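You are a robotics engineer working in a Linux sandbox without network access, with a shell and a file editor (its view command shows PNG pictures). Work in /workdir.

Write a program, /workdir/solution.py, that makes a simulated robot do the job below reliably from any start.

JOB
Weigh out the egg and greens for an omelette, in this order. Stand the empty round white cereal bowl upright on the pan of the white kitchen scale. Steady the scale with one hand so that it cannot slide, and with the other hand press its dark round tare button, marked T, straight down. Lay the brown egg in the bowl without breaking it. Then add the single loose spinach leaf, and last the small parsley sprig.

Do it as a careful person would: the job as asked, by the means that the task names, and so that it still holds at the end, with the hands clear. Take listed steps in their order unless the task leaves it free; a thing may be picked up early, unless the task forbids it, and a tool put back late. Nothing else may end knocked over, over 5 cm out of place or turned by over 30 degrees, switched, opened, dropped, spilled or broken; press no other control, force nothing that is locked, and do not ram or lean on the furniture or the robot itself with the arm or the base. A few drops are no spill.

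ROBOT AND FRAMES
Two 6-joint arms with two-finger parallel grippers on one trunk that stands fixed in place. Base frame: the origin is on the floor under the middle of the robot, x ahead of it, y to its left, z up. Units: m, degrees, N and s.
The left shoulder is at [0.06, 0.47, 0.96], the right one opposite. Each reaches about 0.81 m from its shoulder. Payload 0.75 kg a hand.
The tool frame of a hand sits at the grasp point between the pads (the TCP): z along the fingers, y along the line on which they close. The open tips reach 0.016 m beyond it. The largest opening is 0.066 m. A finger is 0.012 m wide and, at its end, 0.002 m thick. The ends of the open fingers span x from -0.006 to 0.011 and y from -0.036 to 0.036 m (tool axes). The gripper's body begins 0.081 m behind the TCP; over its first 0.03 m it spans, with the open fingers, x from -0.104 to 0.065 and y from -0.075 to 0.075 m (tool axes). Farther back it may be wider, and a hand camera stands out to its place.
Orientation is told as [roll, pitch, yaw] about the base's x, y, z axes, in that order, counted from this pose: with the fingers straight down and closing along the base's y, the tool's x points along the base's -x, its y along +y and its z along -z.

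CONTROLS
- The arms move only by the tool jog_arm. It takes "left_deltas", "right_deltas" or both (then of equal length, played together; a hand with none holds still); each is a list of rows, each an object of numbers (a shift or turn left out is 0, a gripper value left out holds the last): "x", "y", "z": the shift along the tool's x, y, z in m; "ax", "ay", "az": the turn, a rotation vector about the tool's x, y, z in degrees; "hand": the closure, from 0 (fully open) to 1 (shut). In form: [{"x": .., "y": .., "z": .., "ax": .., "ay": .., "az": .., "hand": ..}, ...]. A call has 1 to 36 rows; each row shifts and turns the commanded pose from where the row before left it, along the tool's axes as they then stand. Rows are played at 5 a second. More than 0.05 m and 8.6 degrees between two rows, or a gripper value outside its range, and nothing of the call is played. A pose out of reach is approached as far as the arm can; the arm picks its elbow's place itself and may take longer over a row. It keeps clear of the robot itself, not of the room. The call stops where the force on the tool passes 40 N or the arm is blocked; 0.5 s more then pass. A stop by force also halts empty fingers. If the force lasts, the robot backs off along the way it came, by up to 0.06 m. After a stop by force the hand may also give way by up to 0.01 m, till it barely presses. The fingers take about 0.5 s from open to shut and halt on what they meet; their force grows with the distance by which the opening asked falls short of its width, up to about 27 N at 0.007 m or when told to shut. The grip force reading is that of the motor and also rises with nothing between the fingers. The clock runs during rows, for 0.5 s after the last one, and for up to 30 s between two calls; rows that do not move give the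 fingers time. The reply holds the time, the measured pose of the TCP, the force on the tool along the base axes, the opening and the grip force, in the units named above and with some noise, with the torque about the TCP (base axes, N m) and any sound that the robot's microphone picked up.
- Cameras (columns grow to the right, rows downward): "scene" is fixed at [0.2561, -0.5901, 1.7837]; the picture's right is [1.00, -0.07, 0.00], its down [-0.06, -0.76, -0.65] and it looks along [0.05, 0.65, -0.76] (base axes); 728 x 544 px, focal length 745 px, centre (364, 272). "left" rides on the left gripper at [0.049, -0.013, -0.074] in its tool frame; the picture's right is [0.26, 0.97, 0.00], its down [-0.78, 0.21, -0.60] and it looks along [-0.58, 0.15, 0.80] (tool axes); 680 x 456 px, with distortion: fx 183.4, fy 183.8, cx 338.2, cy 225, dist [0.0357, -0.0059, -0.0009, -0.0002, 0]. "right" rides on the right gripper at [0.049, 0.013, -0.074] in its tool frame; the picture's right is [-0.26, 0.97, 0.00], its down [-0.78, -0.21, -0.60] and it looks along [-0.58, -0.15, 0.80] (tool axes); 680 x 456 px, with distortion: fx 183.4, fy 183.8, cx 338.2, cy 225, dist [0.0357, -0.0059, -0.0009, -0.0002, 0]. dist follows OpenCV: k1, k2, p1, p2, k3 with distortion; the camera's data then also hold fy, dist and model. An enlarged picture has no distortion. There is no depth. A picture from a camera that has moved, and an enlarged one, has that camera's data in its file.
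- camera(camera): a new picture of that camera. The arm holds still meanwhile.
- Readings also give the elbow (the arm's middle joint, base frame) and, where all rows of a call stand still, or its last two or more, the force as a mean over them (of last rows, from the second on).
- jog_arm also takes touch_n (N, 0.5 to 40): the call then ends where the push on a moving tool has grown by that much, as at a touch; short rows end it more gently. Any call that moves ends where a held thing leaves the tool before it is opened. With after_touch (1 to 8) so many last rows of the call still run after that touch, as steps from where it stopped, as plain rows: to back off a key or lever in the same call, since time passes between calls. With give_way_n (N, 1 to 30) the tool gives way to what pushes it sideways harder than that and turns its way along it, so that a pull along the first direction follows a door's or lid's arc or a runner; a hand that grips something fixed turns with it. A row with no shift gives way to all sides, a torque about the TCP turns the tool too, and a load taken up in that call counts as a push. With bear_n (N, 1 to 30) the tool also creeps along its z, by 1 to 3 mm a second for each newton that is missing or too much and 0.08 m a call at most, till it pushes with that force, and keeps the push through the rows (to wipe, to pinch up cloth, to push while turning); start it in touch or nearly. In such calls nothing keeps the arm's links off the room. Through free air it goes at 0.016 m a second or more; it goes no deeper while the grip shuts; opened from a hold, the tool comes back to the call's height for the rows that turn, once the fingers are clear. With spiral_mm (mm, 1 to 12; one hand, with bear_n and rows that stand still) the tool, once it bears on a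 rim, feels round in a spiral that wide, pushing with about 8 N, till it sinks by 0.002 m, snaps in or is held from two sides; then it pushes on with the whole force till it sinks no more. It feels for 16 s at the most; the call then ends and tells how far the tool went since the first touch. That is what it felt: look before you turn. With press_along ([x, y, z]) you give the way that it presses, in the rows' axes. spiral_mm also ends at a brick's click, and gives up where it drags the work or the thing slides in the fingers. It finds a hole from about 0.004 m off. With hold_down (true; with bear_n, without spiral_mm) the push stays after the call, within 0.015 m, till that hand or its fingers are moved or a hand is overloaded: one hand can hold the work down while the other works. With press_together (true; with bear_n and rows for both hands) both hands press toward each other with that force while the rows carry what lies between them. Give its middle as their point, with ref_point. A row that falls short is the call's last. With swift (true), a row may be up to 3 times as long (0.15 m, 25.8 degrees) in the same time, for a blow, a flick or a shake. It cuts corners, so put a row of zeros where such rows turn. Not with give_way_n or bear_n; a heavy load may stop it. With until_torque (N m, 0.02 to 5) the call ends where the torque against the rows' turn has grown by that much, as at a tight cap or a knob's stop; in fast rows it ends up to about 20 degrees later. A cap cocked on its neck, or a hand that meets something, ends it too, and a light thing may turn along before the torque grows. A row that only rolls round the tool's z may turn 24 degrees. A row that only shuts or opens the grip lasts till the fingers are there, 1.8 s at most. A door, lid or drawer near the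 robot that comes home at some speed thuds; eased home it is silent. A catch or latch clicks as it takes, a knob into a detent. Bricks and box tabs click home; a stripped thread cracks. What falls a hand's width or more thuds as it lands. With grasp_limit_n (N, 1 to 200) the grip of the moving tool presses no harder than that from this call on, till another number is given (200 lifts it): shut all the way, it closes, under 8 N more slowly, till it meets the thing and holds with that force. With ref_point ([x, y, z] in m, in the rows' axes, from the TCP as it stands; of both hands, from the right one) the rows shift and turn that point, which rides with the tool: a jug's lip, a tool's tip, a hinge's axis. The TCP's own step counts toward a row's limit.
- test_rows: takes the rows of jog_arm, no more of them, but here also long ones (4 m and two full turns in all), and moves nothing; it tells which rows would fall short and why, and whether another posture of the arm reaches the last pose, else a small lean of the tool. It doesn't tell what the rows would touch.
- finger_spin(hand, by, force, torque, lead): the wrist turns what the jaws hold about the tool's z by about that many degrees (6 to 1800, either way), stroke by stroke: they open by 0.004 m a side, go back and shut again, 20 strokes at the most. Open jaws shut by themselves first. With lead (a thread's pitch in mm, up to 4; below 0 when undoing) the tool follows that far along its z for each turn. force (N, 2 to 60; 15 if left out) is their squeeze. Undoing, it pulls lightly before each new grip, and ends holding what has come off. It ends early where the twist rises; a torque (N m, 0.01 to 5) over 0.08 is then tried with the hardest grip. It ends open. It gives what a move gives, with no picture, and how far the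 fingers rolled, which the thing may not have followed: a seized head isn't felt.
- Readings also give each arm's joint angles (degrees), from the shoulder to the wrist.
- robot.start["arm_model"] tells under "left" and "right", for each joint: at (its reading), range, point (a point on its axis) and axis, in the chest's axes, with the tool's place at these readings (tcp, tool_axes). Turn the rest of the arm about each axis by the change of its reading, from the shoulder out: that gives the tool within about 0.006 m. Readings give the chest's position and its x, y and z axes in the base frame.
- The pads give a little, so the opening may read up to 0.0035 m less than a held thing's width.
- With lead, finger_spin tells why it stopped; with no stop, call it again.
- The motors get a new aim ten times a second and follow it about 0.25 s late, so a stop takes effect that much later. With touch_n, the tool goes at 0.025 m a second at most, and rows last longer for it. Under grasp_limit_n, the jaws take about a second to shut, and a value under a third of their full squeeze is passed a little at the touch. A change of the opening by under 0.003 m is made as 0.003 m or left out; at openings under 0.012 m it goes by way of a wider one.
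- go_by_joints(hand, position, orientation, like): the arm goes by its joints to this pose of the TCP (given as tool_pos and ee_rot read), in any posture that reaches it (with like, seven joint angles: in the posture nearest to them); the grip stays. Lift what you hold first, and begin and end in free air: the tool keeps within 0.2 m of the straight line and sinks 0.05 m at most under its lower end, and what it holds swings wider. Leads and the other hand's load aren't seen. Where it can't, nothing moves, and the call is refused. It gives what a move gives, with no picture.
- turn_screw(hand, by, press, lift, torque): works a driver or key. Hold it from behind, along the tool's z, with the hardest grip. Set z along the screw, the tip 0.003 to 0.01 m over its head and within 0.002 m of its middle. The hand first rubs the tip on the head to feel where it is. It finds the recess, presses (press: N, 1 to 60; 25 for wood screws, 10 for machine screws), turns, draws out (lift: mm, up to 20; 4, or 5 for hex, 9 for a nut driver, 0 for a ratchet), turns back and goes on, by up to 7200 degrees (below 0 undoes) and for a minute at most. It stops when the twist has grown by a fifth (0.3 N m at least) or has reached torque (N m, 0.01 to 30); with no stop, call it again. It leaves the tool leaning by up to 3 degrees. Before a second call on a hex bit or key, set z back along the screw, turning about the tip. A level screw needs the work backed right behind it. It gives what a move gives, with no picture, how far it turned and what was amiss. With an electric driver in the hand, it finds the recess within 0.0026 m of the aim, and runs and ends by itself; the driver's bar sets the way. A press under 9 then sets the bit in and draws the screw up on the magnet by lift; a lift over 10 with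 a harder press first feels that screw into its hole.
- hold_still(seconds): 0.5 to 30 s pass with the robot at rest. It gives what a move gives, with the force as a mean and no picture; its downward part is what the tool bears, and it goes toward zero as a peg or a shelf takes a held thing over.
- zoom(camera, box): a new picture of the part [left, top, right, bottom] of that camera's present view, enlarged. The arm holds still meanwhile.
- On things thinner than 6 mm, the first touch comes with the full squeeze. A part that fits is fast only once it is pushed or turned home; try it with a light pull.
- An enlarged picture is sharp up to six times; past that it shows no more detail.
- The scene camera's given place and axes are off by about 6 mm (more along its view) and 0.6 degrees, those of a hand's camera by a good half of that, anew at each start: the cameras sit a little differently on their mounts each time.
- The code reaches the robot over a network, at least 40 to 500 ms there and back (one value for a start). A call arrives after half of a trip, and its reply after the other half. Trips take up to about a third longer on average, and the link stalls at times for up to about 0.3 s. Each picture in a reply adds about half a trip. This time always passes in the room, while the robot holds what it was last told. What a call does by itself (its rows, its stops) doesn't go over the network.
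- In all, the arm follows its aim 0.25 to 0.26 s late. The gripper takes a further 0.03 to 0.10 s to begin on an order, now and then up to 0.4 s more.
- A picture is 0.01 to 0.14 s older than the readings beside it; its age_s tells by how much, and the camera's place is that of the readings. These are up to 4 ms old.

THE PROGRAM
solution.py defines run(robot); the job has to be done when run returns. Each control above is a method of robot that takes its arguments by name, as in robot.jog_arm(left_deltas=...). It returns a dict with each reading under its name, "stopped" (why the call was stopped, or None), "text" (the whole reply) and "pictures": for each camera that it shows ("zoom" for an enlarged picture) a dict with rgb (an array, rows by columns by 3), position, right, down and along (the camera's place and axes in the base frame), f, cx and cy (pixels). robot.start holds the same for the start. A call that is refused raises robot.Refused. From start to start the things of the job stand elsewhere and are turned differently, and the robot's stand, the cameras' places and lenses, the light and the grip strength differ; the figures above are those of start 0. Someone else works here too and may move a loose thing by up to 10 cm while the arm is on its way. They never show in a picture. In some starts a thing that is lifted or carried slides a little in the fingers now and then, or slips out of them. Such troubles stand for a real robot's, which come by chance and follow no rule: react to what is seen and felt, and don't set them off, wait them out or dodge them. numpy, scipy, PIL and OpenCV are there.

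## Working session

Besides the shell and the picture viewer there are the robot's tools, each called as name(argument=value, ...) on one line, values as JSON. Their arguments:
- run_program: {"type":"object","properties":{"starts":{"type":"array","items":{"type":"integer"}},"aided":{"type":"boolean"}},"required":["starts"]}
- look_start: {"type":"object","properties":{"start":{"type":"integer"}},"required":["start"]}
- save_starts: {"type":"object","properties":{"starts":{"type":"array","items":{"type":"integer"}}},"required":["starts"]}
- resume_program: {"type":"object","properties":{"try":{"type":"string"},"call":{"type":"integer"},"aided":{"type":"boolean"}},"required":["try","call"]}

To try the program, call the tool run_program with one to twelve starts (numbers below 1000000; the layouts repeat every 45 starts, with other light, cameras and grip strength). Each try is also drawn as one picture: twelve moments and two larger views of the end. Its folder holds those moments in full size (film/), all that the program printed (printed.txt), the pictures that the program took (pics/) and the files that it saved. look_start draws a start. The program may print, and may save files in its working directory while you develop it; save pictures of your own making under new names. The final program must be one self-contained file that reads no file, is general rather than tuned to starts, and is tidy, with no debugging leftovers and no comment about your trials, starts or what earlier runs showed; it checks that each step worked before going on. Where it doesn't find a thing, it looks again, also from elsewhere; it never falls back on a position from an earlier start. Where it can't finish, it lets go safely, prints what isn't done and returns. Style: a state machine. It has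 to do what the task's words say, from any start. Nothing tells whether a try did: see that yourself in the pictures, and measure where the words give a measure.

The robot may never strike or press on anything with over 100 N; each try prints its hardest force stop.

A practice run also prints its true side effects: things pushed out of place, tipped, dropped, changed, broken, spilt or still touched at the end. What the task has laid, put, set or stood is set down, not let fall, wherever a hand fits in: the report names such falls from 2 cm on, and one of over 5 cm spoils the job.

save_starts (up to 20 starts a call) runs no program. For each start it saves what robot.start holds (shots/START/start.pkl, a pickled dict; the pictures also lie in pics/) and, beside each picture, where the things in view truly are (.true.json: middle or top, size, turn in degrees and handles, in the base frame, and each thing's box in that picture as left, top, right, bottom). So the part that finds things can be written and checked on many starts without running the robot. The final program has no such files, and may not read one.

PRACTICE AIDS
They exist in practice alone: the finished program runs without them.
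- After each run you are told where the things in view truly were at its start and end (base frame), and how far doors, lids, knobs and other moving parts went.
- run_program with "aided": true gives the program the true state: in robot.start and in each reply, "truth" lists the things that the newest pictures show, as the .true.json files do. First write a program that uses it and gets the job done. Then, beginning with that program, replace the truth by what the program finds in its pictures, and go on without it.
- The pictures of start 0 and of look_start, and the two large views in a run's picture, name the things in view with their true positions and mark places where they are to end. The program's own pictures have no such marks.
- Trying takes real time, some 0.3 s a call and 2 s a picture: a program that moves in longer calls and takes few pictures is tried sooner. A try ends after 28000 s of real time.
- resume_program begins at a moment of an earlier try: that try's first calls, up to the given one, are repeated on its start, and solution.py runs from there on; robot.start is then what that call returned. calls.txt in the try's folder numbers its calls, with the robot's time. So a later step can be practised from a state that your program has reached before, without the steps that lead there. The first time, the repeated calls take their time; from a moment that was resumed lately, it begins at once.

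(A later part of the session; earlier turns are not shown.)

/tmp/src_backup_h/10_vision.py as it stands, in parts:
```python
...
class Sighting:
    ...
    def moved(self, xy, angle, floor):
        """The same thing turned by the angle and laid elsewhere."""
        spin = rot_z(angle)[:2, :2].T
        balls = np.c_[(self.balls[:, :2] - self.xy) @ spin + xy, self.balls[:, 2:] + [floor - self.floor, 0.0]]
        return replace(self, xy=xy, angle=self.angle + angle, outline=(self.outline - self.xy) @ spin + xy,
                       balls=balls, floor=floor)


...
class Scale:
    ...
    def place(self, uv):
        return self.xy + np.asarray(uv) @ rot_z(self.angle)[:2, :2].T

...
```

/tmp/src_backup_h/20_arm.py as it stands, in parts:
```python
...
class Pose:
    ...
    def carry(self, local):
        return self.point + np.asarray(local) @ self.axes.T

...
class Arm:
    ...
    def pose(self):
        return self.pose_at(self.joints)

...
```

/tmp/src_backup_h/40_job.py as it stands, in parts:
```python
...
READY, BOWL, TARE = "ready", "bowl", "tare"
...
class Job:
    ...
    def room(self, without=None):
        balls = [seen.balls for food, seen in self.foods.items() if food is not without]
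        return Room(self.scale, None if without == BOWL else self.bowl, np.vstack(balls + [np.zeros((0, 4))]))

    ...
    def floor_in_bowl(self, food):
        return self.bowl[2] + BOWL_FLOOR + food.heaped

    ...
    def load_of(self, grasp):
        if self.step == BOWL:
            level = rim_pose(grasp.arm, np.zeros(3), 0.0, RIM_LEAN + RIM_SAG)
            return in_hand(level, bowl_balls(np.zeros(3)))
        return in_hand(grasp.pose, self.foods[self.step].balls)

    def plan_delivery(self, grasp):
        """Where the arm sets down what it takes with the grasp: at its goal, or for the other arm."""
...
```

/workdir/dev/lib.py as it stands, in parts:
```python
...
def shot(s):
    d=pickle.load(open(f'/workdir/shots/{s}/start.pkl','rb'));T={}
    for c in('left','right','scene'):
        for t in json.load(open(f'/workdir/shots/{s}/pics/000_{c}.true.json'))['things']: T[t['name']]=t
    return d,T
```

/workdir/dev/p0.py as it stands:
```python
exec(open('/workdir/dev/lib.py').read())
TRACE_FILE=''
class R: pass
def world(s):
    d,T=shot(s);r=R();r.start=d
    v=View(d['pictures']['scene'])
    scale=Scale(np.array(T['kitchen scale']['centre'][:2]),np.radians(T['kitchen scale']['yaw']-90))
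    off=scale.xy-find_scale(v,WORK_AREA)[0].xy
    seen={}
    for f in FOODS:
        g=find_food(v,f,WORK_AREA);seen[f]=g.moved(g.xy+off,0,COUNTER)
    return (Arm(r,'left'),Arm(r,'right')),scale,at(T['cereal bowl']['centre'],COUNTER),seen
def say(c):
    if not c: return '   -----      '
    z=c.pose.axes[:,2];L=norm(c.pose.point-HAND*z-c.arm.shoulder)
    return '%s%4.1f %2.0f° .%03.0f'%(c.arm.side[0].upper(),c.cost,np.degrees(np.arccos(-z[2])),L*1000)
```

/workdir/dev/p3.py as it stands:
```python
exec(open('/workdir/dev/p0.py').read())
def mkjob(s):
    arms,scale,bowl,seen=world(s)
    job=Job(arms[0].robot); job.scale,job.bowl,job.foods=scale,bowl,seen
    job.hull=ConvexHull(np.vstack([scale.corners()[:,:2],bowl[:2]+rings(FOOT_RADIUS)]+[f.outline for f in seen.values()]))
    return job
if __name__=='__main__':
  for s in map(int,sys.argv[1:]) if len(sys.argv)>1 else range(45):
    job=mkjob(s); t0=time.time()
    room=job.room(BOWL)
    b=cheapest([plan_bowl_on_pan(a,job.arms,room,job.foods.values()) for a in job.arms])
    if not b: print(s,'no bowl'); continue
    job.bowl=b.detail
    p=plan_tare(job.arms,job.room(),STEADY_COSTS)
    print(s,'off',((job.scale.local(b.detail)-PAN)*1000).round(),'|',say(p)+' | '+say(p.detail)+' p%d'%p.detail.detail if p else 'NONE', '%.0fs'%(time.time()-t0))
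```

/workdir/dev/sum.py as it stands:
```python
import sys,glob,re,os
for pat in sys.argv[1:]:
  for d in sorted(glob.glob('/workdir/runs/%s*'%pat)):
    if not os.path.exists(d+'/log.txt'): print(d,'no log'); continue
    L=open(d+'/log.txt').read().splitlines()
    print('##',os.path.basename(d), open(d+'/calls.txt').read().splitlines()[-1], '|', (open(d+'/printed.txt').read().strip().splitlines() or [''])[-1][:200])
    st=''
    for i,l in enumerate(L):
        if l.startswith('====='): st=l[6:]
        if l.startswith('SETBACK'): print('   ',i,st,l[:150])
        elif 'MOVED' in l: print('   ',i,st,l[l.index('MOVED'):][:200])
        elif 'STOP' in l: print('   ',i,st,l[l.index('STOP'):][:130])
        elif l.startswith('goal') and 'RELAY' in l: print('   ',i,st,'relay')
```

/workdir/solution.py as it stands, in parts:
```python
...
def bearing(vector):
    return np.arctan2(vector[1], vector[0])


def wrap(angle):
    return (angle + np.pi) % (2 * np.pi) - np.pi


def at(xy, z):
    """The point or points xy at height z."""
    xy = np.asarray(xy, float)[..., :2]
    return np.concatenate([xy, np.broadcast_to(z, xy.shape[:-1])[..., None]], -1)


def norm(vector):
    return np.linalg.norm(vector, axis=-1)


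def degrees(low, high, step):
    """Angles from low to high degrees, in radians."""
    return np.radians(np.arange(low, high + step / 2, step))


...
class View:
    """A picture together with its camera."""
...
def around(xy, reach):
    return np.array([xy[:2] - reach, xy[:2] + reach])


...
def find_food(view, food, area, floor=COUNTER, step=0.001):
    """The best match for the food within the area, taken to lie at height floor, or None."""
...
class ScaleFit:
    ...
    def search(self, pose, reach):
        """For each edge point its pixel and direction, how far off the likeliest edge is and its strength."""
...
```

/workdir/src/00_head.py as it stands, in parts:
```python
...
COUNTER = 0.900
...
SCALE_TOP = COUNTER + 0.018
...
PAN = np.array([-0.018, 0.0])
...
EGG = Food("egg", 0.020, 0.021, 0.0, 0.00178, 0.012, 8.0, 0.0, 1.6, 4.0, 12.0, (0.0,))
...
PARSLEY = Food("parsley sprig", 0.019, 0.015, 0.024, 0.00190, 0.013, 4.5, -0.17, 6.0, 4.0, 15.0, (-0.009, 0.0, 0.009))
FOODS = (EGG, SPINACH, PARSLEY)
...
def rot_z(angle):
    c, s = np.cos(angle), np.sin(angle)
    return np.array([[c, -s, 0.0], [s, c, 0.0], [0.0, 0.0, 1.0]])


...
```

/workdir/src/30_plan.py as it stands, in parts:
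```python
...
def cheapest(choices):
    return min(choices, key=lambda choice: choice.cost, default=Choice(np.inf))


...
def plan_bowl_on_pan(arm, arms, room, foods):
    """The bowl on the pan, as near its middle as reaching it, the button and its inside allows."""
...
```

```bash
cd /workdir && python3 dev/sum.py 054; python3 dev/last.py 054; cat dev/last.py; awk '/===== PLACE parsley/{f=1} f' runs/054_start15/log.txt | cut -c1-230 | grep -v miss | head -40
```

```text
## 054_start10 166 272.4 s jog_arm | All done.
    333 PLACE parsley sprig MOVED spinach leaf [0.461, -0.081, 0.945]->[0.47, -0.081, 0.947]
## 054_start13 178 279.2 s jog_arm | All done.
    306 PLACE parsley sprig relay
    372 PLACE parsley sprig MOVED spinach leaf [0.468, -0.064, 0.949]->[0.462, -0.064, 0.951]
## 054_start130 172 252.2 s jog_arm | All done.
    287 PLACE spinach leaf MOVED spinach leaf [0.477, -0.07, 0.946]->[0.471, -0.074, 0.936]
## 054_start15 204 319.9 s jog_arm | All done.
    412 PLACE parsley sprig MOVED spinach leaf [0.521, -0.094, 0.952]->[0.517, -0.095, 0.952]
## 054_start193 208 306.5 s jog_arm | All done.
    256 PLACE spinach leaf STOP stopped in row 5 (right hand): the held thing left the tool; the commanded pose is now the measured one | [0.326, -0.09, 0.90
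    257 PLACE spinach leaf SETBACK the right arm was stopped in row 5 (right hand): the held thing left the tool
    312 PLACE spinach leaf STOP stopped in row 7 (right hand): the held thing left the tool; the commanded pose is now the measured one | [0.459, -0.05, 0.94
    360 PLACE parsley sprig relay
    423 PLACE parsley sprig MOVED spinach leaf [0.459, -0.05, 0.949]->[0.456, -0.045, 0.944]
## 054_start23 165 323.5 s jog_arm | All done.
    273 PLACE spinach leaf MOVED spinach leaf [0.412, -0.116, 0.941]->[0.412, -0.114, 0.936]
## 054_start238 188 299.4 s jog_arm | All done.
    321 PLACE parsley sprig relay
## 054_start37 167 256.5 s jog_arm | All done.
    336 PLACE parsley sprig MOVED spinach leaf [0.473, -0.058, 0.952]->[0.467, -0.057, 0.953]
    343 PLACE parsley sprig MOVED spinach leaf [0.467, -0.057, 0.953]->[0.465, -0.04, 0.945]
## 054_start38 165 261.6 s jog_arm | All done.
    337 PLACE parsley sprig MOVED egg [0.398, -0.093, 0.945]->[0.399, -0.087, 0.946] MOVED spinach leaf [0.393, -0.124, 0.946]->[0.4, -0.123, 0.947]
## 054_start39 192 371.8 s jog_arm | All done.
    390 PLACE parsley sprig MOVED spinach leaf [0.535, -0.055, 0.942]->[0.532, -0.047, 0.943]
    391 PLACE parsley sprig STOP stopped in row 3 (left hand): the force on the tool passed its limit at 40 N (the readings are from after the stop); the comm
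    392 PLACE parsley sprig SETBACK the left arm was stopped in row 3 (left hand): the force on the tool passed its limit at 40 N (the readings are from after the stop)
## 054_start43 224 357.1 s jog_arm | All done.
    381 PLACE parsley sprig relay
## 054_start6 196 312.2 s jog_arm | All done.
    264 PLACE spinach leaf relay
    394 PLACE parsley sprig MOVED spinach leaf [0.477, 0.107, 0.945]->[0.478, 0.111, 0.945]
import sys,glob,subprocess
fs=[]
for d in sorted(glob.glob('/workdir/runs/%s_*'%sys.argv[1])):
    fs.append(sorted(glob.glob(d+'/pics/*.png')+glob.glob(d+'/pics/*.jpg'))[-1])
import cv2,numpy as np
T=[];w,h=480,330
for f in fs:
    im=cv2.imread(f);k=min(w/im.shape[1],h/im.shape[0]);im=cv2.resize(im,None,fx=k,fy=k,interpolation=cv2.INTER_AREA)
    t=np.zeros((h,w,3),'u1');t[:im.shape[0],:im.shape[1]]=im[:h,:w];cv2.putText(t,f.split('/')[-3],(3,15),0,0.55,(0,0,255),2);T.append(t)
T+=[T[0]*0]*(-len(T)%3)
cv2.imwrite('/tmp/m.png',np.vstack([np.hstack(T[i:i+3]) for i in range(0,len(T),3)]))
===== PLACE parsley sprig
goal right cost 5.5 lean 18 L 0.563 roll -1 at [ 0.5145 -0.0997  0.9738] open 0.048 1835
  jog right 299.9000 20 [ 0.5073 -0.1076  1.0612] L 0.569 F 7 -6.2000 o 0.0381   | [0.486, -0.114, 1.061] tilt 42
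  look right v039
bowl [(np.float64(0.6830337524414063), array([ 0.5298, -0.0887,  0.918 ]))]
  jog right 302.1000 6 [ 0.514  -0.102   0.9989] L 0.573 F 32 -8.8000 o 0.0381   | [0.493, -0.108, 1.002] tilt 43
  jog right 303.3000 3 [ 0.5147 -0.0984  0.9936] L 0.574 F 7 2.7000 o 0.0384   | [0.494, -0.104, 0.998] tilt 44
  jog right 304.1000 1 [ 0.5153 -0.0979  0.9906] L 0.574 F 17 -1.6000 o 0.0381   | [0.495, -0.103, 0.996] tilt 46
  jog right 304.9000 1 [ 0.515  -0.097   0.9888] L 0.574 F 22 -2.7000 o 0.0384   | [0.495, -0.103, 0.996] tilt 48
  jog right 306.2000 1 [ 0.5146 -0.0972  0.9848] L 0.574 F 10 4.3000 o 0.0370   | [0.496, -0.106, 0.995] tilt 54 MOVED spinach leaf [0.521, -0.094, 0.952]->[0.517, -0.095, 0.952]
  jog right 306.9000 1 [ 0.5148 -0.0965  0.9837] L 0.574 F 28 -2.7000 o 0.0370   | [0.497, -0.106, 0.995] tilt 55
  jog right 307.7000 1 [ 0.5154 -0.0961  0.9819] L 0.575 F 27 -3.6000 o 0.0370   | [0.497, -0.107, 0.995] tilt 56
  jog right 308.5000 1 [ 0.5157 -0.0961  0.9795] L 0.575 F 11 3.8000 o 0.0367   | [0.497, -0.108, 0.995] tilt 56
landed -0.0002 [ 1.0856  3.6086 -0.3181]
  jog right 309.7000 2 [ 0.5158 -0.0959  0.9743] L 0.575 F 9 6.2000 o 0.0476   | [0.497, -0.111, 0.996] tilt 64
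  jog right 310.9000 3 [ 0.5145 -0.0965  0.9907] L 0.575 F 15 -2.1000 o 0.0476   | [0.497, -0.111, 0.996] tilt 64
  jog right 312.1000 2 [ 0.5142 -0.0969  0.9912] L 0.575 F 9 -8.5000 o 0.0638   | [0.497, -0.111, 0.996] tilt 64
  jog right 314.2000 8 [ 0.5077 -0.1015  1.065 ] L 0.575 F 7 -5.4000 o 0.0638   | [0.497, -0.111, 0.996] tilt 64
===== LOOK parsley sprig
  jog right 315.6000 4 [ 0.4739 -0.1319  1.1051] L 0.564 F 29 9.2000 o 0.0638   | [0.497, -0.111, 0.996] tilt 64
  look right v040
scale (Scale(xy=array([ 0.5129, -0.0767]), angle=np.float64(2.911048261826814)), np.float32(0.48789507))
bowl [(np.float64(0.8403581421950768), array([ 0.5295, -0.0874,  0.918 ]))]
food parsley sprig (array([ 0.5073, -0.1094]), 69, np.float64(0.072), np.float64(0.043), True, np.float64(0.9500000000000001))
===== NEXT parsley sprig
===== LEAVE parsley sprig
  jog right 319.9000 16 [ 0.3088 -0.4719  1.1521] L 0.468 F 17 9.4000 o 0.0638   | [0.497, -0.111, 0.996] tilt 64
```

View /tmp/m.png

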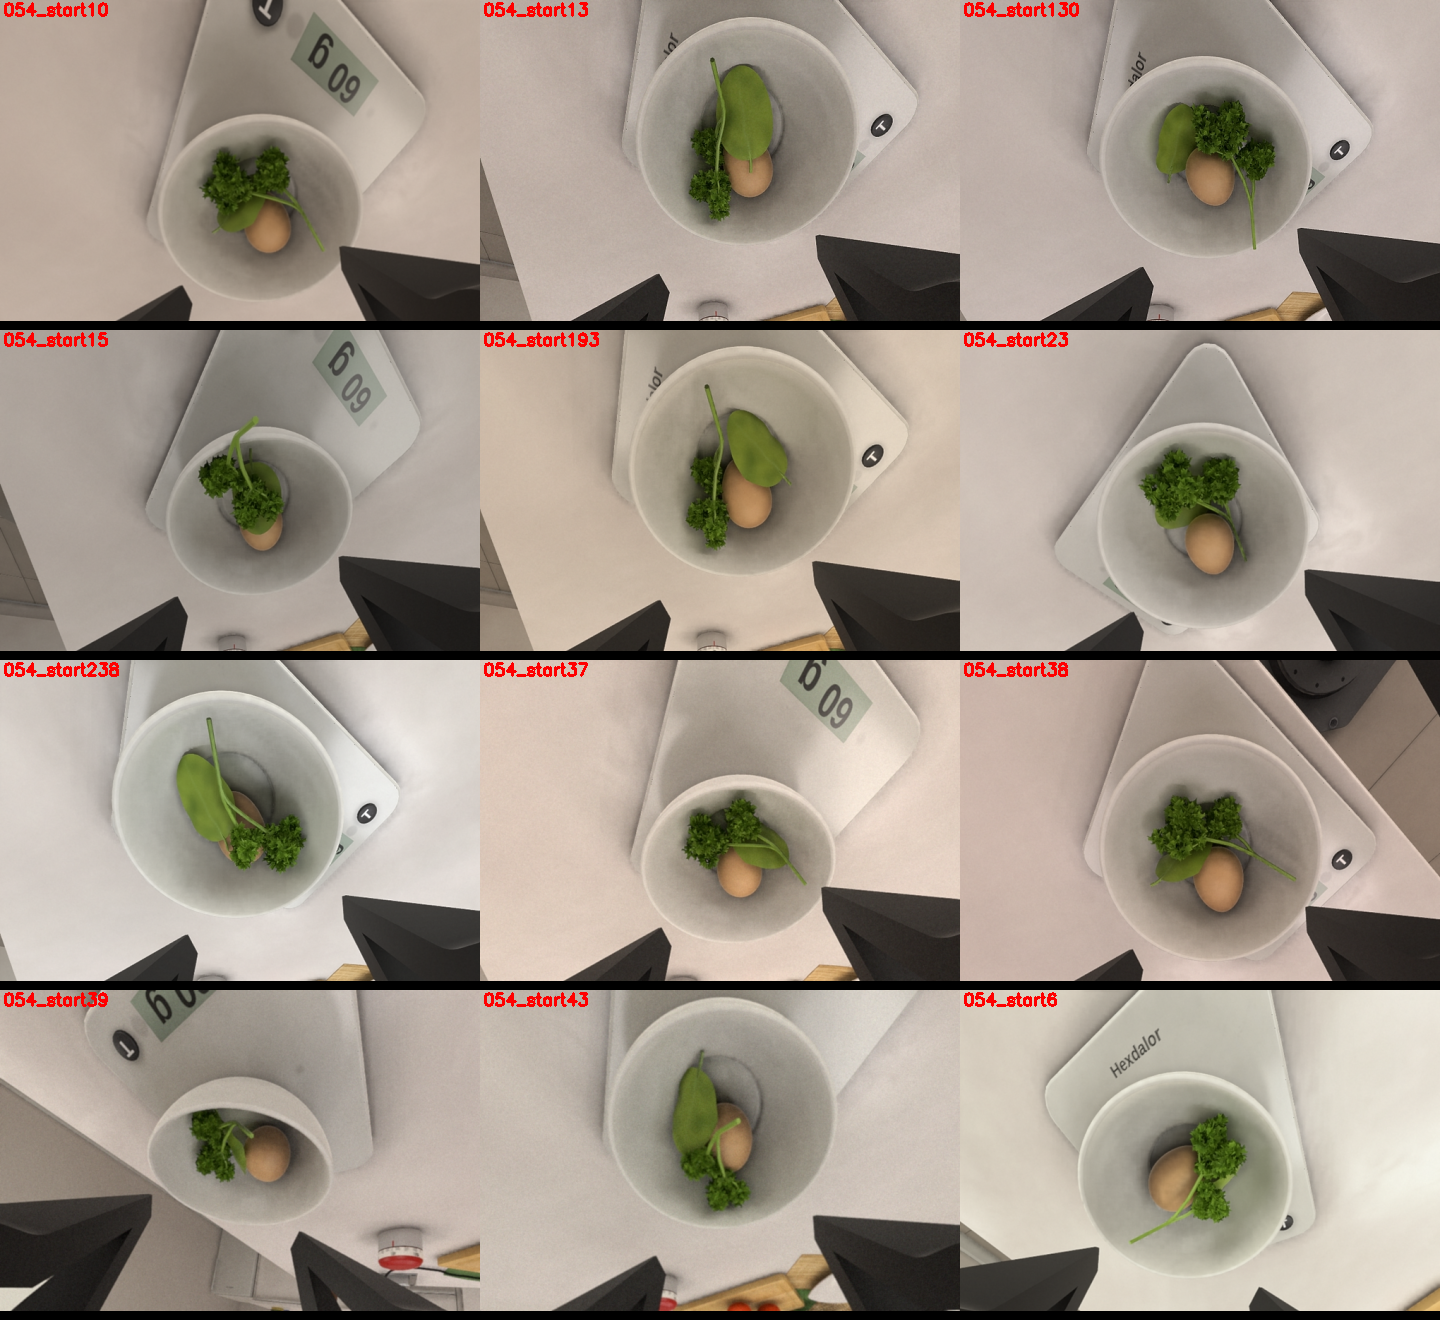

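```bash
cd /workdir && ls runs/054_start15 | grep -v '^v0'; awk '/===== PICK parsley/{f=1} f' runs/054_start15/log.txt | cut -c1-230 | grep -v miss | head -24; echo; awk '/===== PLACE parsley/{f=1} f' runs/054_start39/log.txt | cut -c1-250 | grep -v miss | head -24; cat dev/fin.py | head -30
```

```text
calls.txt
film
film.png
log.txt
pics
printed.txt
solution.py
===== PICK parsley sprig
grasp right cost 10.4 lean 40 L 0.560 roll -73 at [0.3187 0.136  0.927 ] open 0.064 0.04201458780501141
  jog left 264.8000 16 [0.318  0.4712 1.1425] L 0.467 F 17 9.4000 o 0.0661   | [0.327, 0.107, 0.921] tilt 21
  jog right 270.8000 26 [0.3168 0.135  0.9912] L 0.566 F 28 -4.4000 o 0.0658   | [0.327, 0.107, 0.921] tilt 21
  look right v034
food parsley sprig (array([0.3248, 0.1306]), 149, np.float64(0.059), np.float64(0.038), False, 0.9)
grasp right cost 4.2 lean 40 L 0.568 roll -78 at [0.3166 0.1386 0.9273] open 0.066 0.044166145219112454
  jog right 272.8000 6 [0.3148 0.1374 1.0004] L 0.576 F 20 -1.6000 o 0.0658   | [0.327, 0.107, 0.921] tilt 21
  look right v035
food parsley sprig (array([0.3195, 0.1345]), -139, np.float64(0.04), np.float64(0.031), np.False_, 0.9)
grasp right cost 2.0 lean 38 L 0.558 roll 52 at [0.3175 0.1316 0.9232] open 0.065 0.04321307650219456
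  jog right 277.7000 20 [0.3181 0.1304 0.9947] L 0.565 F 17 -0.5000 o 0.0658   | [0.327, 0.107, 0.921] tilt 21
  look right v036
food parsley sprig (array([0.3263, 0.1262]), 141, np.float64(0.07), np.float64(0.037), True, 0.9)
grasp right cost 4.3 lean 38 L 0.569 roll -67 at [0.3191 0.1291 0.9233] open 0.066 0.05121196055239999
  jog right 282.1000 18 [0.3187 0.1293 1.0015] L 0.577 F 20 -1.2000 o 0.0658   | [0.327, 0.107, 0.921] tilt 21
  look right v037
food parsley sprig (array([0.3258, 0.1288]), 147, np.float64(0.061), np.float64(0.036), False, 0.9)
grasp right cost 3.7 lean 40 L 0.561 roll -78 at [0.319  0.1314 0.9269] open 0.063 0.04123158834628786
  jog right 283.8000 4 [0.3204 0.1328 0.9708] L 0.571 F 8 5.3000 o 0.0630   | [0.327, 0.107, 0.921] tilt 21
  look right v038
food parsley sprig (array([0.3278, 0.1273]), 134, np.float64(0.072), np.float64(0.038), False, 0.9)
still there [ 2.0467 -1.4986  0.    ]
  jog right 285.1000 3 [0.3186 0.1319 0.9597] L 0.568 F 7 5.1000 o 0.0630   | [0.327, 0.107, 0.921] tilt 21

===== PLACE parsley sprig
goal left cost 11.7 lean 48 L 0.588 roll 0 at [ 0.5379 -0.0585  0.9912] open 0.048 301
  jog left 349.5000 31 [ 0.5299 -0.0538  1.0692] L 0.591 F 25 -4.0000 o 0.0380   | [0.537, -0.031, 1.043] tilt 60
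  look left v034
bowl [(np.float64(0.478716060093471), array([ 0.5397, -0.0431,  0.918 ]))]
  jog left 352.4000 6 [ 0.5372 -0.0578  1.02  ] L 0.593 F 36 -7.4000 o 0.0380   | [0.542, -0.032, 0.998] tilt 50
  jog left 354.0000 3 [ 0.5387 -0.058   1.0072] L 0.594 F 28 -5.5000 o 0.0380   | [0.543, -0.03, 0.99] tilt 41
  jog left 355.2000 1 [ 0.5385 -0.0585  1.0061] L 0.594 F 19 -0.5000 o 0.0380   | [0.543, -0.03, 0.989] tilt 41
  jog left 356.4000 1 [ 0.5386 -0.0594  1.0031] L 0.594 F 27 -4.9000 o 0.0380   | [0.543, -0.031, 0.987] tilt 38
  jog left 357.5000 1 [ 0.5383 -0.0597  1.0011] L 0.594 F 6 3.9000 o 0.0380   | [0.543, -0.031, 0.986] tilt 37
  jog left 358.6000 1 [ 0.5384 -0.06    1.0006] L 0.594 F 6 6.0000 o 0.0380   | [0.543, -0.032, 0.986] tilt 36
landed 0.0037 [ 0.5178 -0.6897  3.4282]
  jog left 360.3000 2 [ 0.5387 -0.0599  1.0002] L 0.594 F 8 -1.9000 o 0.0479   | [0.522, -0.048, 0.969] tilt 66 MOVED spinach leaf [0.535, -0.055, 0.942]->[0.532, -0.047, 0.943]
  jog left 362.3000 3 [ 0.5379 -0.0605  1.0048] L 0.594 F 15 5.4000 o 0.0479  STOP stopped in row 3 (left hand): the force on the tool passed its limit at 40 N (the readings are from after the stop); the commanded pose is now the measured one | [0.52
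SETBACK the left arm was stopped in row 3 (left hand): the force on the tool passed its limit at 40 N (the readings are from after the stop)
===== RECOVER parsley sprig
===== NEXT parsley sprig
===== LOOK parsley sprig
  jog left 366.0000 14 [0.4744 0.0144 1.0703] L 0.554 F 28 6.9000 o 0.0657   | [0.522, -0.048, 0.969] tilt 66
  look left v035
scale (Scale(xy=array([ 0.5308, -0.0327]), angle=np.float64(3.1142741115542827)), np.float32(0.41000134))
bowl [(np.float64(0.8007619134311018), array([ 0.5387, -0.0396,  0.918 ]))]
food parsley sprig (array([ 0.5127, -0.0473]), 150, np.float64(0.069), np.float64(0.033), True, np.float64(0.9500000000000001))
===== NEXT parsley sprig
import sys,glob,re,numpy as np
rows=[]
for pat in sys.argv[1:]:
  for d in sorted(glob.glob('/workdir/runs/%s*'%pat)):
    try: L=open(d+'/log.txt').read().splitlines()
    except: continue
    st='';last={};goal={};grasp={};bowl=None
    for l in L:
        if l.startswith('====='): st=l.split(None,2)[2]
        m=re.search(r'\| \[(\S+), (\S+), (\S+)\] tilt (\d+)',l)
        if m and l.startswith('  jog'): last[st]=np.array([float(m[i]) for i in (1,2,3,4)])
        if l.startswith('goal') and 'RELAY' not in l: goal[st]=l
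        if l.startswith('grasp'): grasp[st]=l
    if 'parsley sprig' not in goal or 'parsley sprig' not in last: continue
    def g(l):
        m=re.search(r'(\w+) cost (\S+) lean (\d+) L (\S+) roll (\S+) at \[\s*(\S+)\s+(\S+)\s+(\S+?)\s*\]',l); return m
    b=last['cereal bowl'];e=last['egg'];s=last['spinach leaf'];p=last['parsley sprig']
    gp,gs,gg=g(goal['parsley sprig']),g(goal['spinach leaf']),g(grasp['parsley sprig'])
    r=lambda v:1000*np.hypot(*(v[:2]-b[:2]))
    print('%s egg r%2.0f | leaf c%4s z%.0f r%2.0f t%3.0f | pars grasp %2s goal %s c%4s lean %2s L%s z%.0f -> z%.0f r%2.0f t%3.0f'%(d[-11:],r(e),gs[2],1000*s[2]-900,r(s),s[3],gg[3],gp[1][0],gp[2],gp[3],gp[4],1000*float(gp[8])-900,1000*p[2]-900,r(p),p[3]))
    rows.append(p[2])
print(np.percentile(rows,[0,25,50,75,90,100]))
```

```bash
cd /workdir && python3 dev/fin.py 054; python3 dev/fin.py 049 04[4-8] 03[0-9] 2>/dev/null | tail -32; python3 - <<'E'
import cv2,numpy as np
ims=[cv2.imread('/workdir/runs/054_start15/v%03d.jpg'%k) for k in (33,34,35,36,37,39)]
T=[]
for im in ims:
    k=min(480/im.shape[1],360/im.shape[0]); im=cv2.resize(im,None,fx=k,fy=k); t=np.zeros((360,480,3),'u1'); t[:im.shape[0],:im.shape[1]]=im[:360,:480]; T.append(t)
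cv2.imwrite('/tmp/m.png',np.vstack([np.hstack(T[:3]),np.hstack(T[3:])]))
E
```

```text
054_start10 egg r14 | leaf c 7.3 z45 r17 t 58 | pars grasp  0 goal l c10.7 lean 42 L0.573 z91 -> z70 r13 t 47
054_start13 egg r17 | leaf c 7.1 z49 r13 t 32 | pars grasp  0 goal r c 5.6 lean 24 L0.559 z79 -> z67 r31 t104
54_start130 egg r15 | leaf c 7.8 z36 r25 t146 | pars grasp 17 goal r c 7.7 lean 12 L0.556 z80 -> z75 r23 t 73
054_start15 egg r19 | leaf c 9.4 z52 r16 t 36 | pars grasp 40 goal r c 5.5 lean 18 L0.563 z74 -> z96 r45 t 64
54_start193 egg r16 | leaf c 6.6 z49 r15 t 36 | pars grasp  0 goal r c 5.5 lean 24 L0.562 z78 -> z65 r32 t108
054_start23 egg r14 | leaf c 8.3 z36 r24 t152 | pars grasp  0 goal l c10.7 lean 42 L0.571 z93 -> z62 r15 t 37
54_start238 egg r13 | leaf c 6.7 z51 r21 t 30 | pars grasp  8 goal r c 7.1 lean 18 L0.589 z72 -> z71 r28 t 19
054_start37 egg r12 | leaf c 8.7 z52 r16 t 40 | pars grasp  0 goal l c 9.7 lean 42 L0.577 z86 -> z65 r10 t 43
054_start38 egg r16 | leaf c 7.5 z46 r19 t 67 | pars grasp 34 goal r c 7.1 lean  0 L0.514 z74 -> z66 r20 t 81
054_start39 egg r23 | leaf c10.7 z42 r16 t 45 | pars grasp  0 goal l c11.7 lean 48 L0.588 z91 -> z69 r19 t 66
054_start43 egg r14 | leaf c10.4 z44 r21 t 57 | pars grasp 38 goal r c 9.4 lean 36 L0.555 z80 -> z86 r18 t 57
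/054_start6 egg r 7 | leaf c10.0 z45 r20 t 65 | pars grasp  0 goal l c 7.1 lean  6 L0.550 z76 -> z82 r18 t 57
[0.962   0.96575 0.9695  0.97675 0.9856  0.996  ]
031_start88 egg r 8 | leaf c10.0 z57 r20 t 45 | pars grasp 22 goal r c 6.2 lean 24 L0.548 z80 -> z70 r26 t 35
031_start89 egg r16 | leaf c 8.8 z36 r25 t155 | pars grasp  0 goal l c 9.6 lean 36 L0.564 z76 -> z74 r26 t 86
031_start90 egg r 4 | leaf c10.3 z59 r24 t 62 | pars grasp  0 goal l c 6.6 lean 12 L0.514 z76 -> z80 r22 t 75
031_start98 egg r 4 | leaf c10.2 z59 r22 t 44 | pars grasp  0 goal r c 8.3 lean 12 L0.573 z79 -> z82 r37 t 30
32_start115 egg r17 | leaf c 7.8 z34 r19 t155 | pars grasp 45 goal r c 6.9 lean 24 L0.560 z83 -> z73 r34 t 52
32_start116 egg r17 | leaf c10.4 z52 r14 t 51 | pars grasp 15 goal r c12.1 lean 30 L0.559 z75 -> z78 r18 t 64
32_start117 egg r10 | leaf c17.1 z48 r23 t 77 | pars grasp  0 goal l c11.4 lean 36 L0.553 z83 -> z69 r19 t 58
32_start119 egg r16 | leaf c 7.5 z50 r17 t 27 | pars grasp  0 goal l c13.3 lean 42 L0.579 z88 -> z61 r13 t 36
32_start123 egg r12 | leaf c16.0 z45 r23 t 65 | pars grasp  0 goal l c 7.4 lean 24 L0.543 z73 -> z75 r30 t 80
32_start126 egg r15 | leaf c 9.6 z52 r13 t 52 | pars grasp  0 goal r c10.4 lean 24 L0.571 z77 -> z67 r25 t 35
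32_start129 egg r17 | leaf c10.8 z47 r11 t 48 | pars grasp  0 goal l c15.0 lean 48 L0.565 z90 -> z66 r13 t 48
32_start134 egg r15 | leaf c 9.1 z47 r21 t 76 | pars grasp  0 goal l c 9.9 lean 30 L0.557 z80 -> z63 r26 t 36
032_start91 egg r18 | leaf c 9.6 z52 r13 t 51 | pars grasp 22 goal r c10.1 lean 24 L0.568 z82 -> z72 r22 t 19
33_start102 egg r25 | leaf c 9.2 z45 r 7 t 40 | pars grasp  0 goal l c 7.8 lean 30 L0.550 z74 -> z70 r23 t 34
033_start66 egg r18 | leaf c 8.7 z52 r14 t 47 | pars grasp 27 goal r c 7.6 lean 18 L0.575 z75 -> z73 r40 t113
033_start91 egg r16 | leaf c 9.7 z45 r22 t 59 | pars grasp  0 goal l c10.3 lean 36 L0.588 z86 -> z69 r19 t 44
037_start76 egg r13 | leaf c 8.6 z44 r22 t 50 | pars grasp  8 goal r c 8.1 lean 18 L0.576 z70 -> z68 r25 t 16
38_start121 egg r11 | leaf c 9.2 z51 r16 t 56 | pars grasp  8 goal r c10.0 lean 24 L0.559 z74 -> z71 r23 t 35
038_start31 egg r14 | leaf c 8.6 z52 r13 t 44 | pars grasp  8 goal r c 7.6 lean 24 L0.555 z72 -> z72 r28 t100
39_start101 egg r14 | leaf c 8.9 z51 r13 t 46 | pars grasp  0 goal l c12.4 lean 36 L0.578 z85 -> z60 r11 t 39
39_start106 egg r17 | leaf c 9.8 z54 r23 t 23 | pars grasp  0 goal l c 9.5 lean 24 L0.550 z75 -> z78 r17 t 57
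39_start110 egg r12 | leaf c 8.0 z52 r17 t 33 | pars grasp  0 goal r c 5.9 lean  0 L0.544 z70 -> z90 r36 t 57
39_start120 egg r16 | leaf c 7.4 z51 r19 t 24 | pars grasp  8 goal r c 7.3 lean 12 L0.561 z72 -> z72 r18 t 70
39_start122 egg r 9 | leaf c 7.8 z44 r23 t 57 | pars grasp  0 goal r c 6.3 lean  0 L0.563 z72 -> z78 r30 t 20
39_start128 egg r18 | leaf c 6.5 z53 r20 t 27 | pars grasp 38 goal r c 5.9 lean  0 L0.504 z77 -> z66 r17 t 71
39_start130 egg r19 | leaf c 8.5 z51 r13 t 47 | pars grasp 17 goal r c 6.7 lean 12 L0.550 z77 -> z-877 r625 t162
39_start131 egg r18 | leaf c 9.1 z51 r14 t 52 | pars grasp 11 goal r c 8.5 lean 24 L0.564 z76 -> z71 r28 t 36
39_start166 egg r13 | leaf c 9.2 z53 r14 t 43 | pars grasp  8 goal r c10.7 lean 24 L0.558 z79 -> z79 r22 t 71
39_start168 egg r16 | leaf c16.1 z44 r20 t 56 | pars grasp  0 goal l c10.4 lean 30 L0.552 z85 -> z73 r18 t 44
039_start76 egg r16 | leaf c 8.7 z48 r14 t 48 | pars grasp  8 goal r c 7.2 lean 36 L0.541 z77 -> z66 r27 t101
039_start93 egg r18 | leaf c 9.4 z44 r21 t 58 | pars grasp  0 goal l c 7.6 lean 24 L0.572 z78 -> z69 r27 t 99
[0.023  0.9695 0.973  0.978  0.9854 0.99  ]
```

View /tmp/m.png

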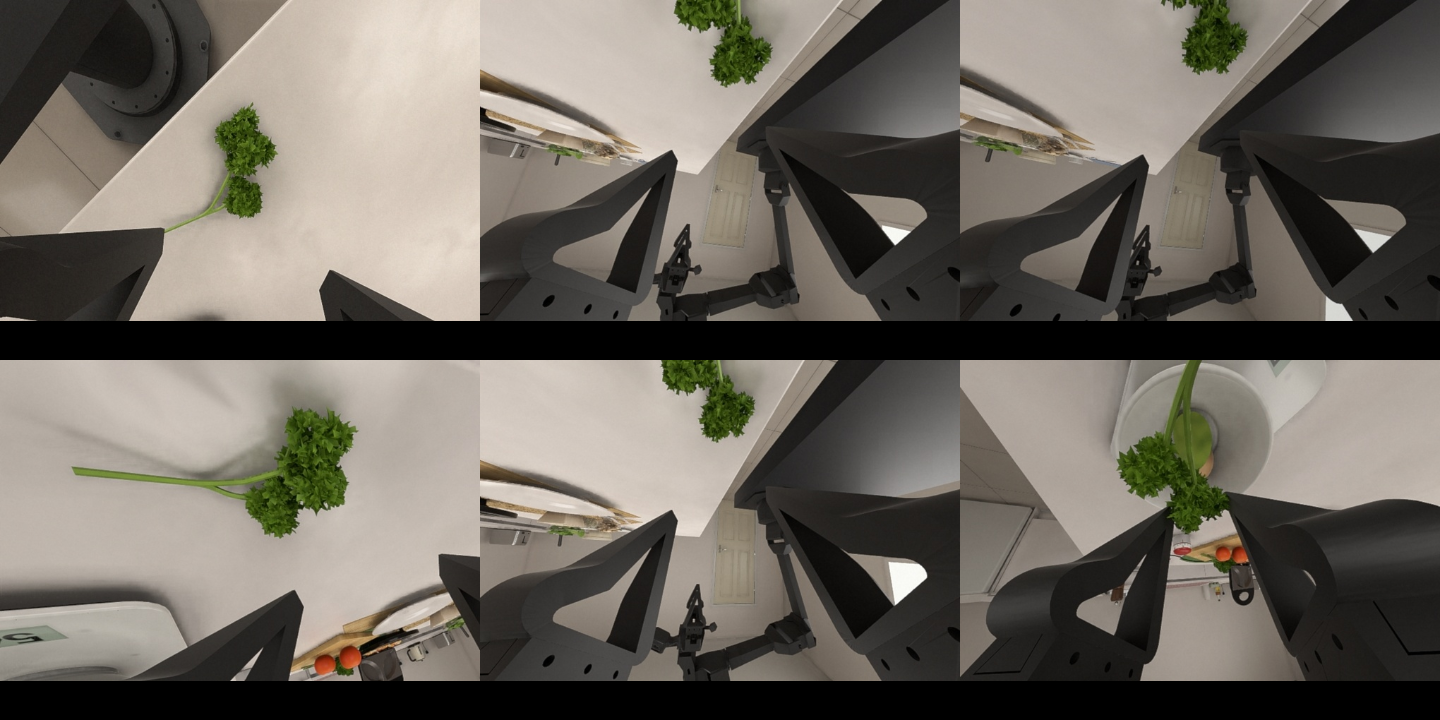

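```bash
cd /workdir && python3 - <<'E'
import json
for s in (0,15,6):
    for t in json.load(open(f'shots/{s}/pics/000_scene.true.json'))['things']:
        if t['name'].startswith(('pars','spin')): print(s,t)
E
cat > /tmp/tri.py <<'E'
import sys,pickle,glob,re; sys.path.insert(0,'/workdir')
import solution as S, numpy as np, cv2
S.TRACE_FILE=''
np.set_printoptions(precision=4,suppress=True)
def load(p):
    v=S.View.__new__(S.View); vars(v).update(pickle.load(open(p+'.pkl','rb'))); v.rgb=cv2.imread(p+'.jpg')[...,::-1].copy(); return v
for d in sorted(glob.glob('/workdir/runs/054*')):
    L=open(d+'/log.txt').read().splitlines()
    i0=next(k for k,l in enumerate(L) if l.startswith('===== LOOK parsley'))
    i1=next(k for k,l in enumerate(L) if l.startswith('at grasp') and k>i0)
    rays=[];out=[]
    for k in range(0,i1):
        if L[k].startswith('food pars') and '(' in L[k] and k>i0-200:
            j=max(j for j in range(k) if 'look' in L[j]); v=load(d+'/'+re.search(r'v\d+',L[j])[0])
            xy=np.array([float(x) for x in re.search(r'\[(.*?)\]',L[k])[1].split(',')])
            seen=S.find_food(v,S.PARSLEY,S.around(xy,0.13),0.9,0.0007)
            if seen is None: continue
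            tip=seen.outline[np.argmax(S.norm(seen.outline-seen.xy))]
            ang=np.degrees(S.wrap(S.bearing(tip-seen.xy)-seen.angle))
            out.append('%s n%d tip %.0f @%.0f cam %s'%(seen.whole,len(seen.balls),1000*S.norm(tip-seen.xy),ang,((v.position-S.at(seen.xy,0.919))*1000).round()))
    print(d[-10:],*out,sep='\n    ')
E
python3 /tmp/tri.py
```

```text
0 {'name': 'spinach leaf', 'centre': [0.332, -0.091, 0.904], 'size': [0.063, 0.042, 0.008], 'yaw': -164.0, 'tilt': 10, 'foot_top_z': [0.894, 0.913], 'box': [375, 398, 420, 428]}
0 {'name': 'parsley sprig', 'centre': [0.28, 0.333, 0.921], 'size': [0.092, 0.075, 0.038], 'yaw': 66.0, 'tilt': 21, 'foot_top_z': [0.882, 0.959], 'box': [319, 169, 358, 214]}
15 {'name': 'spinach leaf', 'centre': [0.313, -0.157, 0.904], 'size': [0.063, 0.042, 0.008], 'yaw': 14.0, 'tilt': 10, 'foot_top_z': [0.894, 0.913], 'box': [250, 295, 282, 325]}
15 {'name': 'parsley sprig', 'centre': [0.327, 0.107, 0.921], 'size': [0.092, 0.075, 0.038], 'yaw': -117.0, 'tilt': 21, 'foot_top_z': [0.882, 0.959], 'box': [399, 246, 460, 279]}
6 {'name': 'spinach leaf', 'centre': [0.269, -0.109, 0.904], 'size': [0.063, 0.042, 0.008], 'yaw': 16.0, 'tilt': 10, 'foot_top_z': [0.894, 0.913], 'box': [367, 384, 406, 407]}
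6 {'name': 'parsley sprig', 'centre': [0.271, 0.308, 0.921], 'size': [0.092, 0.075, 0.038], 'yaw': -72.0, 'tilt': 21, 'foot_top_z': [0.882, 0.959], 'box': [257, 213, 318, 236]}
54_start10
    True n14 tip 78 @-54 cam [-26.   7. 200.]
    True n15 tip 77 @-53 cam [-35. -20. 150.]
    True n13 tip 77 @-52 cam [-30. -23. 122.]
54_start13
    True n13 tip 77 @126 cam [-27.   5. 208.]
    True n9 tip 39 @134 cam [  4.  62. 154.]
    True n11 tip 63 @125 cam [  6.  60. 124.]
4_start130
    False n14 tip 78 @-53 cam [-21.  10. 204.]
    False n14 tip 76 @-56 cam [ 31. -68. 117.]
    False n15 tip 76 @-56 cam [ 37. -71. 117.]
    False n15 tip 76 @-56 cam [ 37. -75. 129.]
    False n14 tip 76 @-55 cam [ 38. -74. 134.]
    False n13 tip 73 @-57 cam [ 38. -70.  96.]
54_start15
    True n14 tip 77 @126 cam [-27.  10. 211.]
    False n10 tip 38 @-165 cam [  7. -76.  90.]
    False n9 tip 30 @116 cam [ 18. -76.  98.]
    True n15 tip 77 @125 cam [-80. -32.  98.]
    False n9 tip 37 @-176 cam [  7. -79.  99.]
    False n11 tip 39 @-29 cam [ 12. -73.  69.]
4_start193
    True n13 tip 77 @126 cam [-27.   6. 208.]
    True n8 tip 42 @131 cam [  6.  67. 150.]
    True n10 tip 59 @126 cam [ 11.  65. 123.]
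54_start23
    True n16 tip 79 @-54 cam [-36.  21. 200.]
    True n15 tip 78 @-52 cam [-48.  14. 143.]
    True n14 tip 78 @-52 cam [-42.  12. 116.]
4_start238
    True n14 tip 77 @127 cam [-23.  -5. 210.]
    True n10 tip 44 @131 cam [  4.  55. 147.]
    True n11 tip 67 @125 cam [ 10.  58. 122.]
54_start37
    True n16 tip 77 @-53 cam [-29.  12. 207.]
    True n13 tip 77 @-52 cam [-47.  21. 147.]
    True n14 tip 76 @-52 cam [-42.  18. 119.]
54_start38
    True n14 tip 77 @126 cam [-21.   3. 200.]
    True n14 tip 76 @122 cam [-90. -29. 106.]
    True n14 tip 70 @122 cam [-86. -26.  91.]
54_start39
    True n13 tip 76 @-54 cam [-23.   5. 204.]
    True n13 tip 75 @-53 cam [-43.  14. 143.]
    True n13 tip 75 @-52 cam [-39.  12. 117.]
54_start43
    True n15 tip 78 @-52 cam [-57.  42. 185.]
    True n16 tip 77 @-53 cam [-30.  30. 145.]
    True n13 tip 49 @-43 cam [-33.  42. 145.]
    True n13 tip 57 @-47 cam [-32.  39. 115.]
054_start6
    True n14 tip 77 @125 cam [-33.   6. 213.]
    True n14 tip 76 @124 cam [-77.  -0. 138.]
    True n14 tip 75 @124 cam [-71.  -9. 112.]
```

```bash
cd /workdir && cat > dev/p23.py <<'E'
exec(open('/workdir/dev/p3.py').read().split("if __name__")[0])
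import re,os
def loadv(p):
    v=View.__new__(View); vars(v).update(pickle.load(open(p+'.pkl','rb'))); v.rgb=cv2.imread(p+'.jpg')[...,::-1].copy(); return v
T=find_food(loadv('/workdir/runs/054_start15/v033'),PARSLEY,around(np.array([0.326,0.128]),0.13),COUNTER,0.0007)
def tipdir(s): return bearing(s.outline[np.argmax(norm(s.outline-s.xy))]-s.xy)
rows=[]
for s in map(int,sys.argv[1:]) if len(sys.argv)>1 else range(45):
    job=mkjob(s); tr=shot(s)[1]['parsley sprig']
    P=T.moved(T.xy,np.radians(tr['yaw']+117),COUNTER)
    c=np.array(tr['centre'][:2]); off=rot_z(np.radians(tr['yaw']+117))[:2,:2]@(T.xy-[0.327,0.107])
    job.foods[PARSLEY]=P.moved(c+off,0,COUNTER)
    b=cheapest([plan_bowl_on_pan(a,job.arms,job.room(BOWL),job.foods.values()) for a in job.arms])
    job.bowl=b.detail if b else at(job.scale.place(PAN),SCALE_TOP)
    out=[]
    for f in FOODS:
        job.step=f
        for leg in range(3):
            seen=job.foods[f]
            gs=[(g,job.plan_delivery(g)) for g in map(job.plan_grasp,job.arms) if g]
            g,d=min(gs,key=lambda p:p[0].cost+p[1].cost)
            if not isinstance(d.detail,Sighting): break
            job.foods[f]=d.detail
        load=job.load_of(g); B=d.pose.carry(load[:,:3])-job.bowl
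        mid=np.average(B,0,load[:,3]**2); tip=B[np.argmax(norm(B-mid))]
        job.foods[f]=seen.moved((mid+job.bowl)[:2],0,job.floor_in_bowl(f))
        if f is not EGG:
            reach=(norm(B[:,:2])+load[:,3]).max()
            out.append('%s%s reach %2.0f mid %2.0f top %3.0f'%('relay ' if leg else '      ',say(d),1000*reach,1000*mid[2],1000*B[:,2].max())+(' centre %2.0f'%(1000*(0.7*mid[2]+0.3*tip[2])) if f is PARSLEY else ''))
    print('%2d'%s,' | '.join(out),flush=True)
E
cat > /tmp/r23.sh <<'E'
cd /workdir; (python3 dev/p23.py $(seq 0 2 44) > /tmp/a.txt &  python3 dev/p23.py $(seq 1 2 44) > /tmp/b.txt; wait); sort -n /tmp/a.txt /tmp/b.txt > $1
E
time bash /tmp/r23.sh /tmp/before.txt; cat /tmp/before.txt
```

```text
 0 relay L 8.9  6° .538 reach 60 mid 44 top  47 |       L 7.9 24° .517 reach 59 mid 55 top  67 centre 53
 1       R10.0 18° .574 reach 41 mid 46 top  51 |       L 9.3 36° .570 reach 49 mid 53 top  73 centre 44
 2       R 9.2 18° .558 reach 54 mid 42 top  52 |       R 7.4 36° .548 reach 50 mid 53 top  70 centre 46
 3       R10.3 18° .577 reach 42 mid 46 top  51 |       L 8.4 30° .559 reach 51 mid 51 top  69 centre 44
 4       R 9.2 18° .564 reach 48 mid 43 top  51 |       L 8.3 30° .563 reach 51 mid 53 top  70 centre 46
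 5       R 9.1 12° .549 reach 49 mid 46 top  52 |       R 8.2 18° .539 reach 74 mid 56 top  71 centre 61
 6 relay L 8.2  6° .533 reach 55 mid 42 top  45 |       L 6.8  0° .559 reach 61 mid 53 top  53 centre 53
 7       R 9.4 12° .570 reach 47 mid 46 top  50 |       L 8.0 18° .563 reach 64 mid 54 top  63 centre 52
 8       R 7.7  0° .586 reach 52 mid 34 top  34 |       R 7.8 12° .563 reach 68 mid 57 top  67 centre 60
 9       R 9.2 18° .558 reach 41 mid 42 top  48 |       R 8.3 36° .542 reach 55 mid 54 top  67 centre 47
10       R 7.9  6° .569 reach 53 mid 40 top  42 |       L10.3 42° .576 reach 47 mid 57 top  80 centre 47
11       R 9.5 18° .559 reach 42 mid 45 top  52 |       L 9.9 36° .579 reach 49 mid 54 top  74 centre 45
12 relay L10.1 24° .559 reach 50 mid 45 top  52 |       L 9.6 18° .584 reach 67 mid 56 top  70 centre 60
13       R 8.4 12° .555 reach 41 mid 43 top  49 |       L13.8 42° .577 reach 45 mid 63 top  84 centre 51
14       R 9.8 24° .565 reach 32 mid 46 top  56 |       L10.4 24° .577 reach 64 mid 55 top  68 centre 53
15       R 9.3 18° .567 reach 45 mid 45 top  54 |       R 7.7 36° .551 reach 51 mid 54 top  62 centre 55
16 relay L 9.8 18° .559 reach 38 mid 47 top  55 |       L 8.1 24° .564 reach 59 mid 53 top  66 centre 51
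17       R 9.9 18° .579 reach 51 mid 45 top  54 |       L 7.4 12° .560 reach 59 mid 52 top  59 centre 51
18 relay L 7.5 12° .576 reach 40 mid 41 top  45 |       L 8.2 18° .562 reach 67 mid 56 top  70 centre 60
19       R 5.8  0° .558 reach 57 mid 37 top  37 |       R 7.5  0° .567 reach 61 mid 54 top  54 centre 54
20       R 8.1  6° .510 reach 52 mid 43 top  45 |       R 8.0  0° .553 reach 62 mid 55 top  61 centre 57
21       R10.3 18° .568 reach 39 mid 47 top  56 |       L 9.0 30° .574 reach 51 mid 55 top  72 centre 48
22       R 9.0 18° .567 reach 49 mid 42 top  50 |       R 9.3 18° .572 reach 67 mid 56 top  70 centre 60
23       R10.1 12° .507 reach 55 mid 47 top  53 |       L11.4 42° .575 reach 47 mid 61 top  84 centre 51
24 relay L 9.4 18° .539 reach 48 mid 44 top  52 |       L 7.9 24° .552 reach 59 mid 54 top  67 centre 52
25       R 7.7 18° .555 reach 44 mid 39 top  46 | relay R 8.1 30° .555 reach 60 mid 56 top  68 centre 55
26       R 9.9 18° .573 reach 45 mid 45 top  53 |       R 8.5 30° .576 reach 56 mid 56 top  65 centre 51
27 relay L 9.6 18° .571 reach 42 mid 43 top  50 |       L 9.1 30° .570 reach 58 mid 57 top  75 centre 50
28       R 9.2  6° .569 reach 60 mid 44 top  46 |       R 8.5 12° .564 reach 62 mid 56 top  58 centre 55
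29       R 8.2  6° .576 reach 57 mid 37 top  39 |       L12.7 42° .577 reach 44 mid 57 top  78 centre 44
30       R 6.9  6° .566 reach 53 mid 34 top  36 |       R 8.2 24° .559 reach 54 mid 57 top  71 centre 49
31       R10.0 18° .567 reach 45 mid 46 top  53 |       R 8.6 42° .523 reach 58 mid 56 top  72 centre 50
32       R 9.2 18° .499 reach 48 mid 44 top  53 |       R 7.8  0° .561 reach 61 mid 55 top  55 centre 55
33       R15.4 36° .574 reach 31 mid 52 top  62 |       L 9.1 24° .576 reach 64 mid 53 top  66 centre 51
34       R14.9 30° .580 reach 47 mid 47 top  60 |       L 8.6 18° .567 reach 59 mid 53 top  59 centre 55
35       R 8.6  6° .519 reach 56 mid 43 top  46 |       L 7.4 18° .569 reach 61 mid 55 top  66 centre 51
36       R 9.7 24° .566 reach 36 mid 46 top  54 |       R 9.5 36° .555 reach 56 mid 59 top  79 centre 51
37       R 9.7 18° .553 reach 46 mid 45 top  52 |       L10.2 42° .569 reach 47 mid 58 top  81 centre 48
38       R 9.2  6° .490 reach 58 mid 45 top  48 |       R 8.0 12° .484 reach 68 mid 56 top  72 centre 57
39       R10.4 24° .577 reach 41 mid 46 top  57 |       L12.5 48° .582 reach 46 mid 59 top  85 centre 49
40       R 9.3  6° .574 reach 58 mid 43 top  46 |       R 8.1 12° .573 reach 58 mid 57 top  64 centre 53
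41       R10.9 18° .579 reach 49 mid 46 top  55 |       L10.1 24° .573 reach 59 mid 59 top  71 centre 57
42 relay L 8.9 12° .572 reach 42 mid 45 top  49 |       L 8.3 24° .563 reach 59 mid 52 top  65 centre 50
43       R 9.1 18° .558 reach 46 mid 42 top  49 |       L10.5 54° .570 reach 59 mid 58 top  83 centre 52
44       R10.3 18° .577 reach 47 mid 46 top  54 |       L11.1 18° .578 reach 68 mid 57 top  71 centre 61
real	3m38.750s
user	6m37.933s
sys	0m5.059s
```

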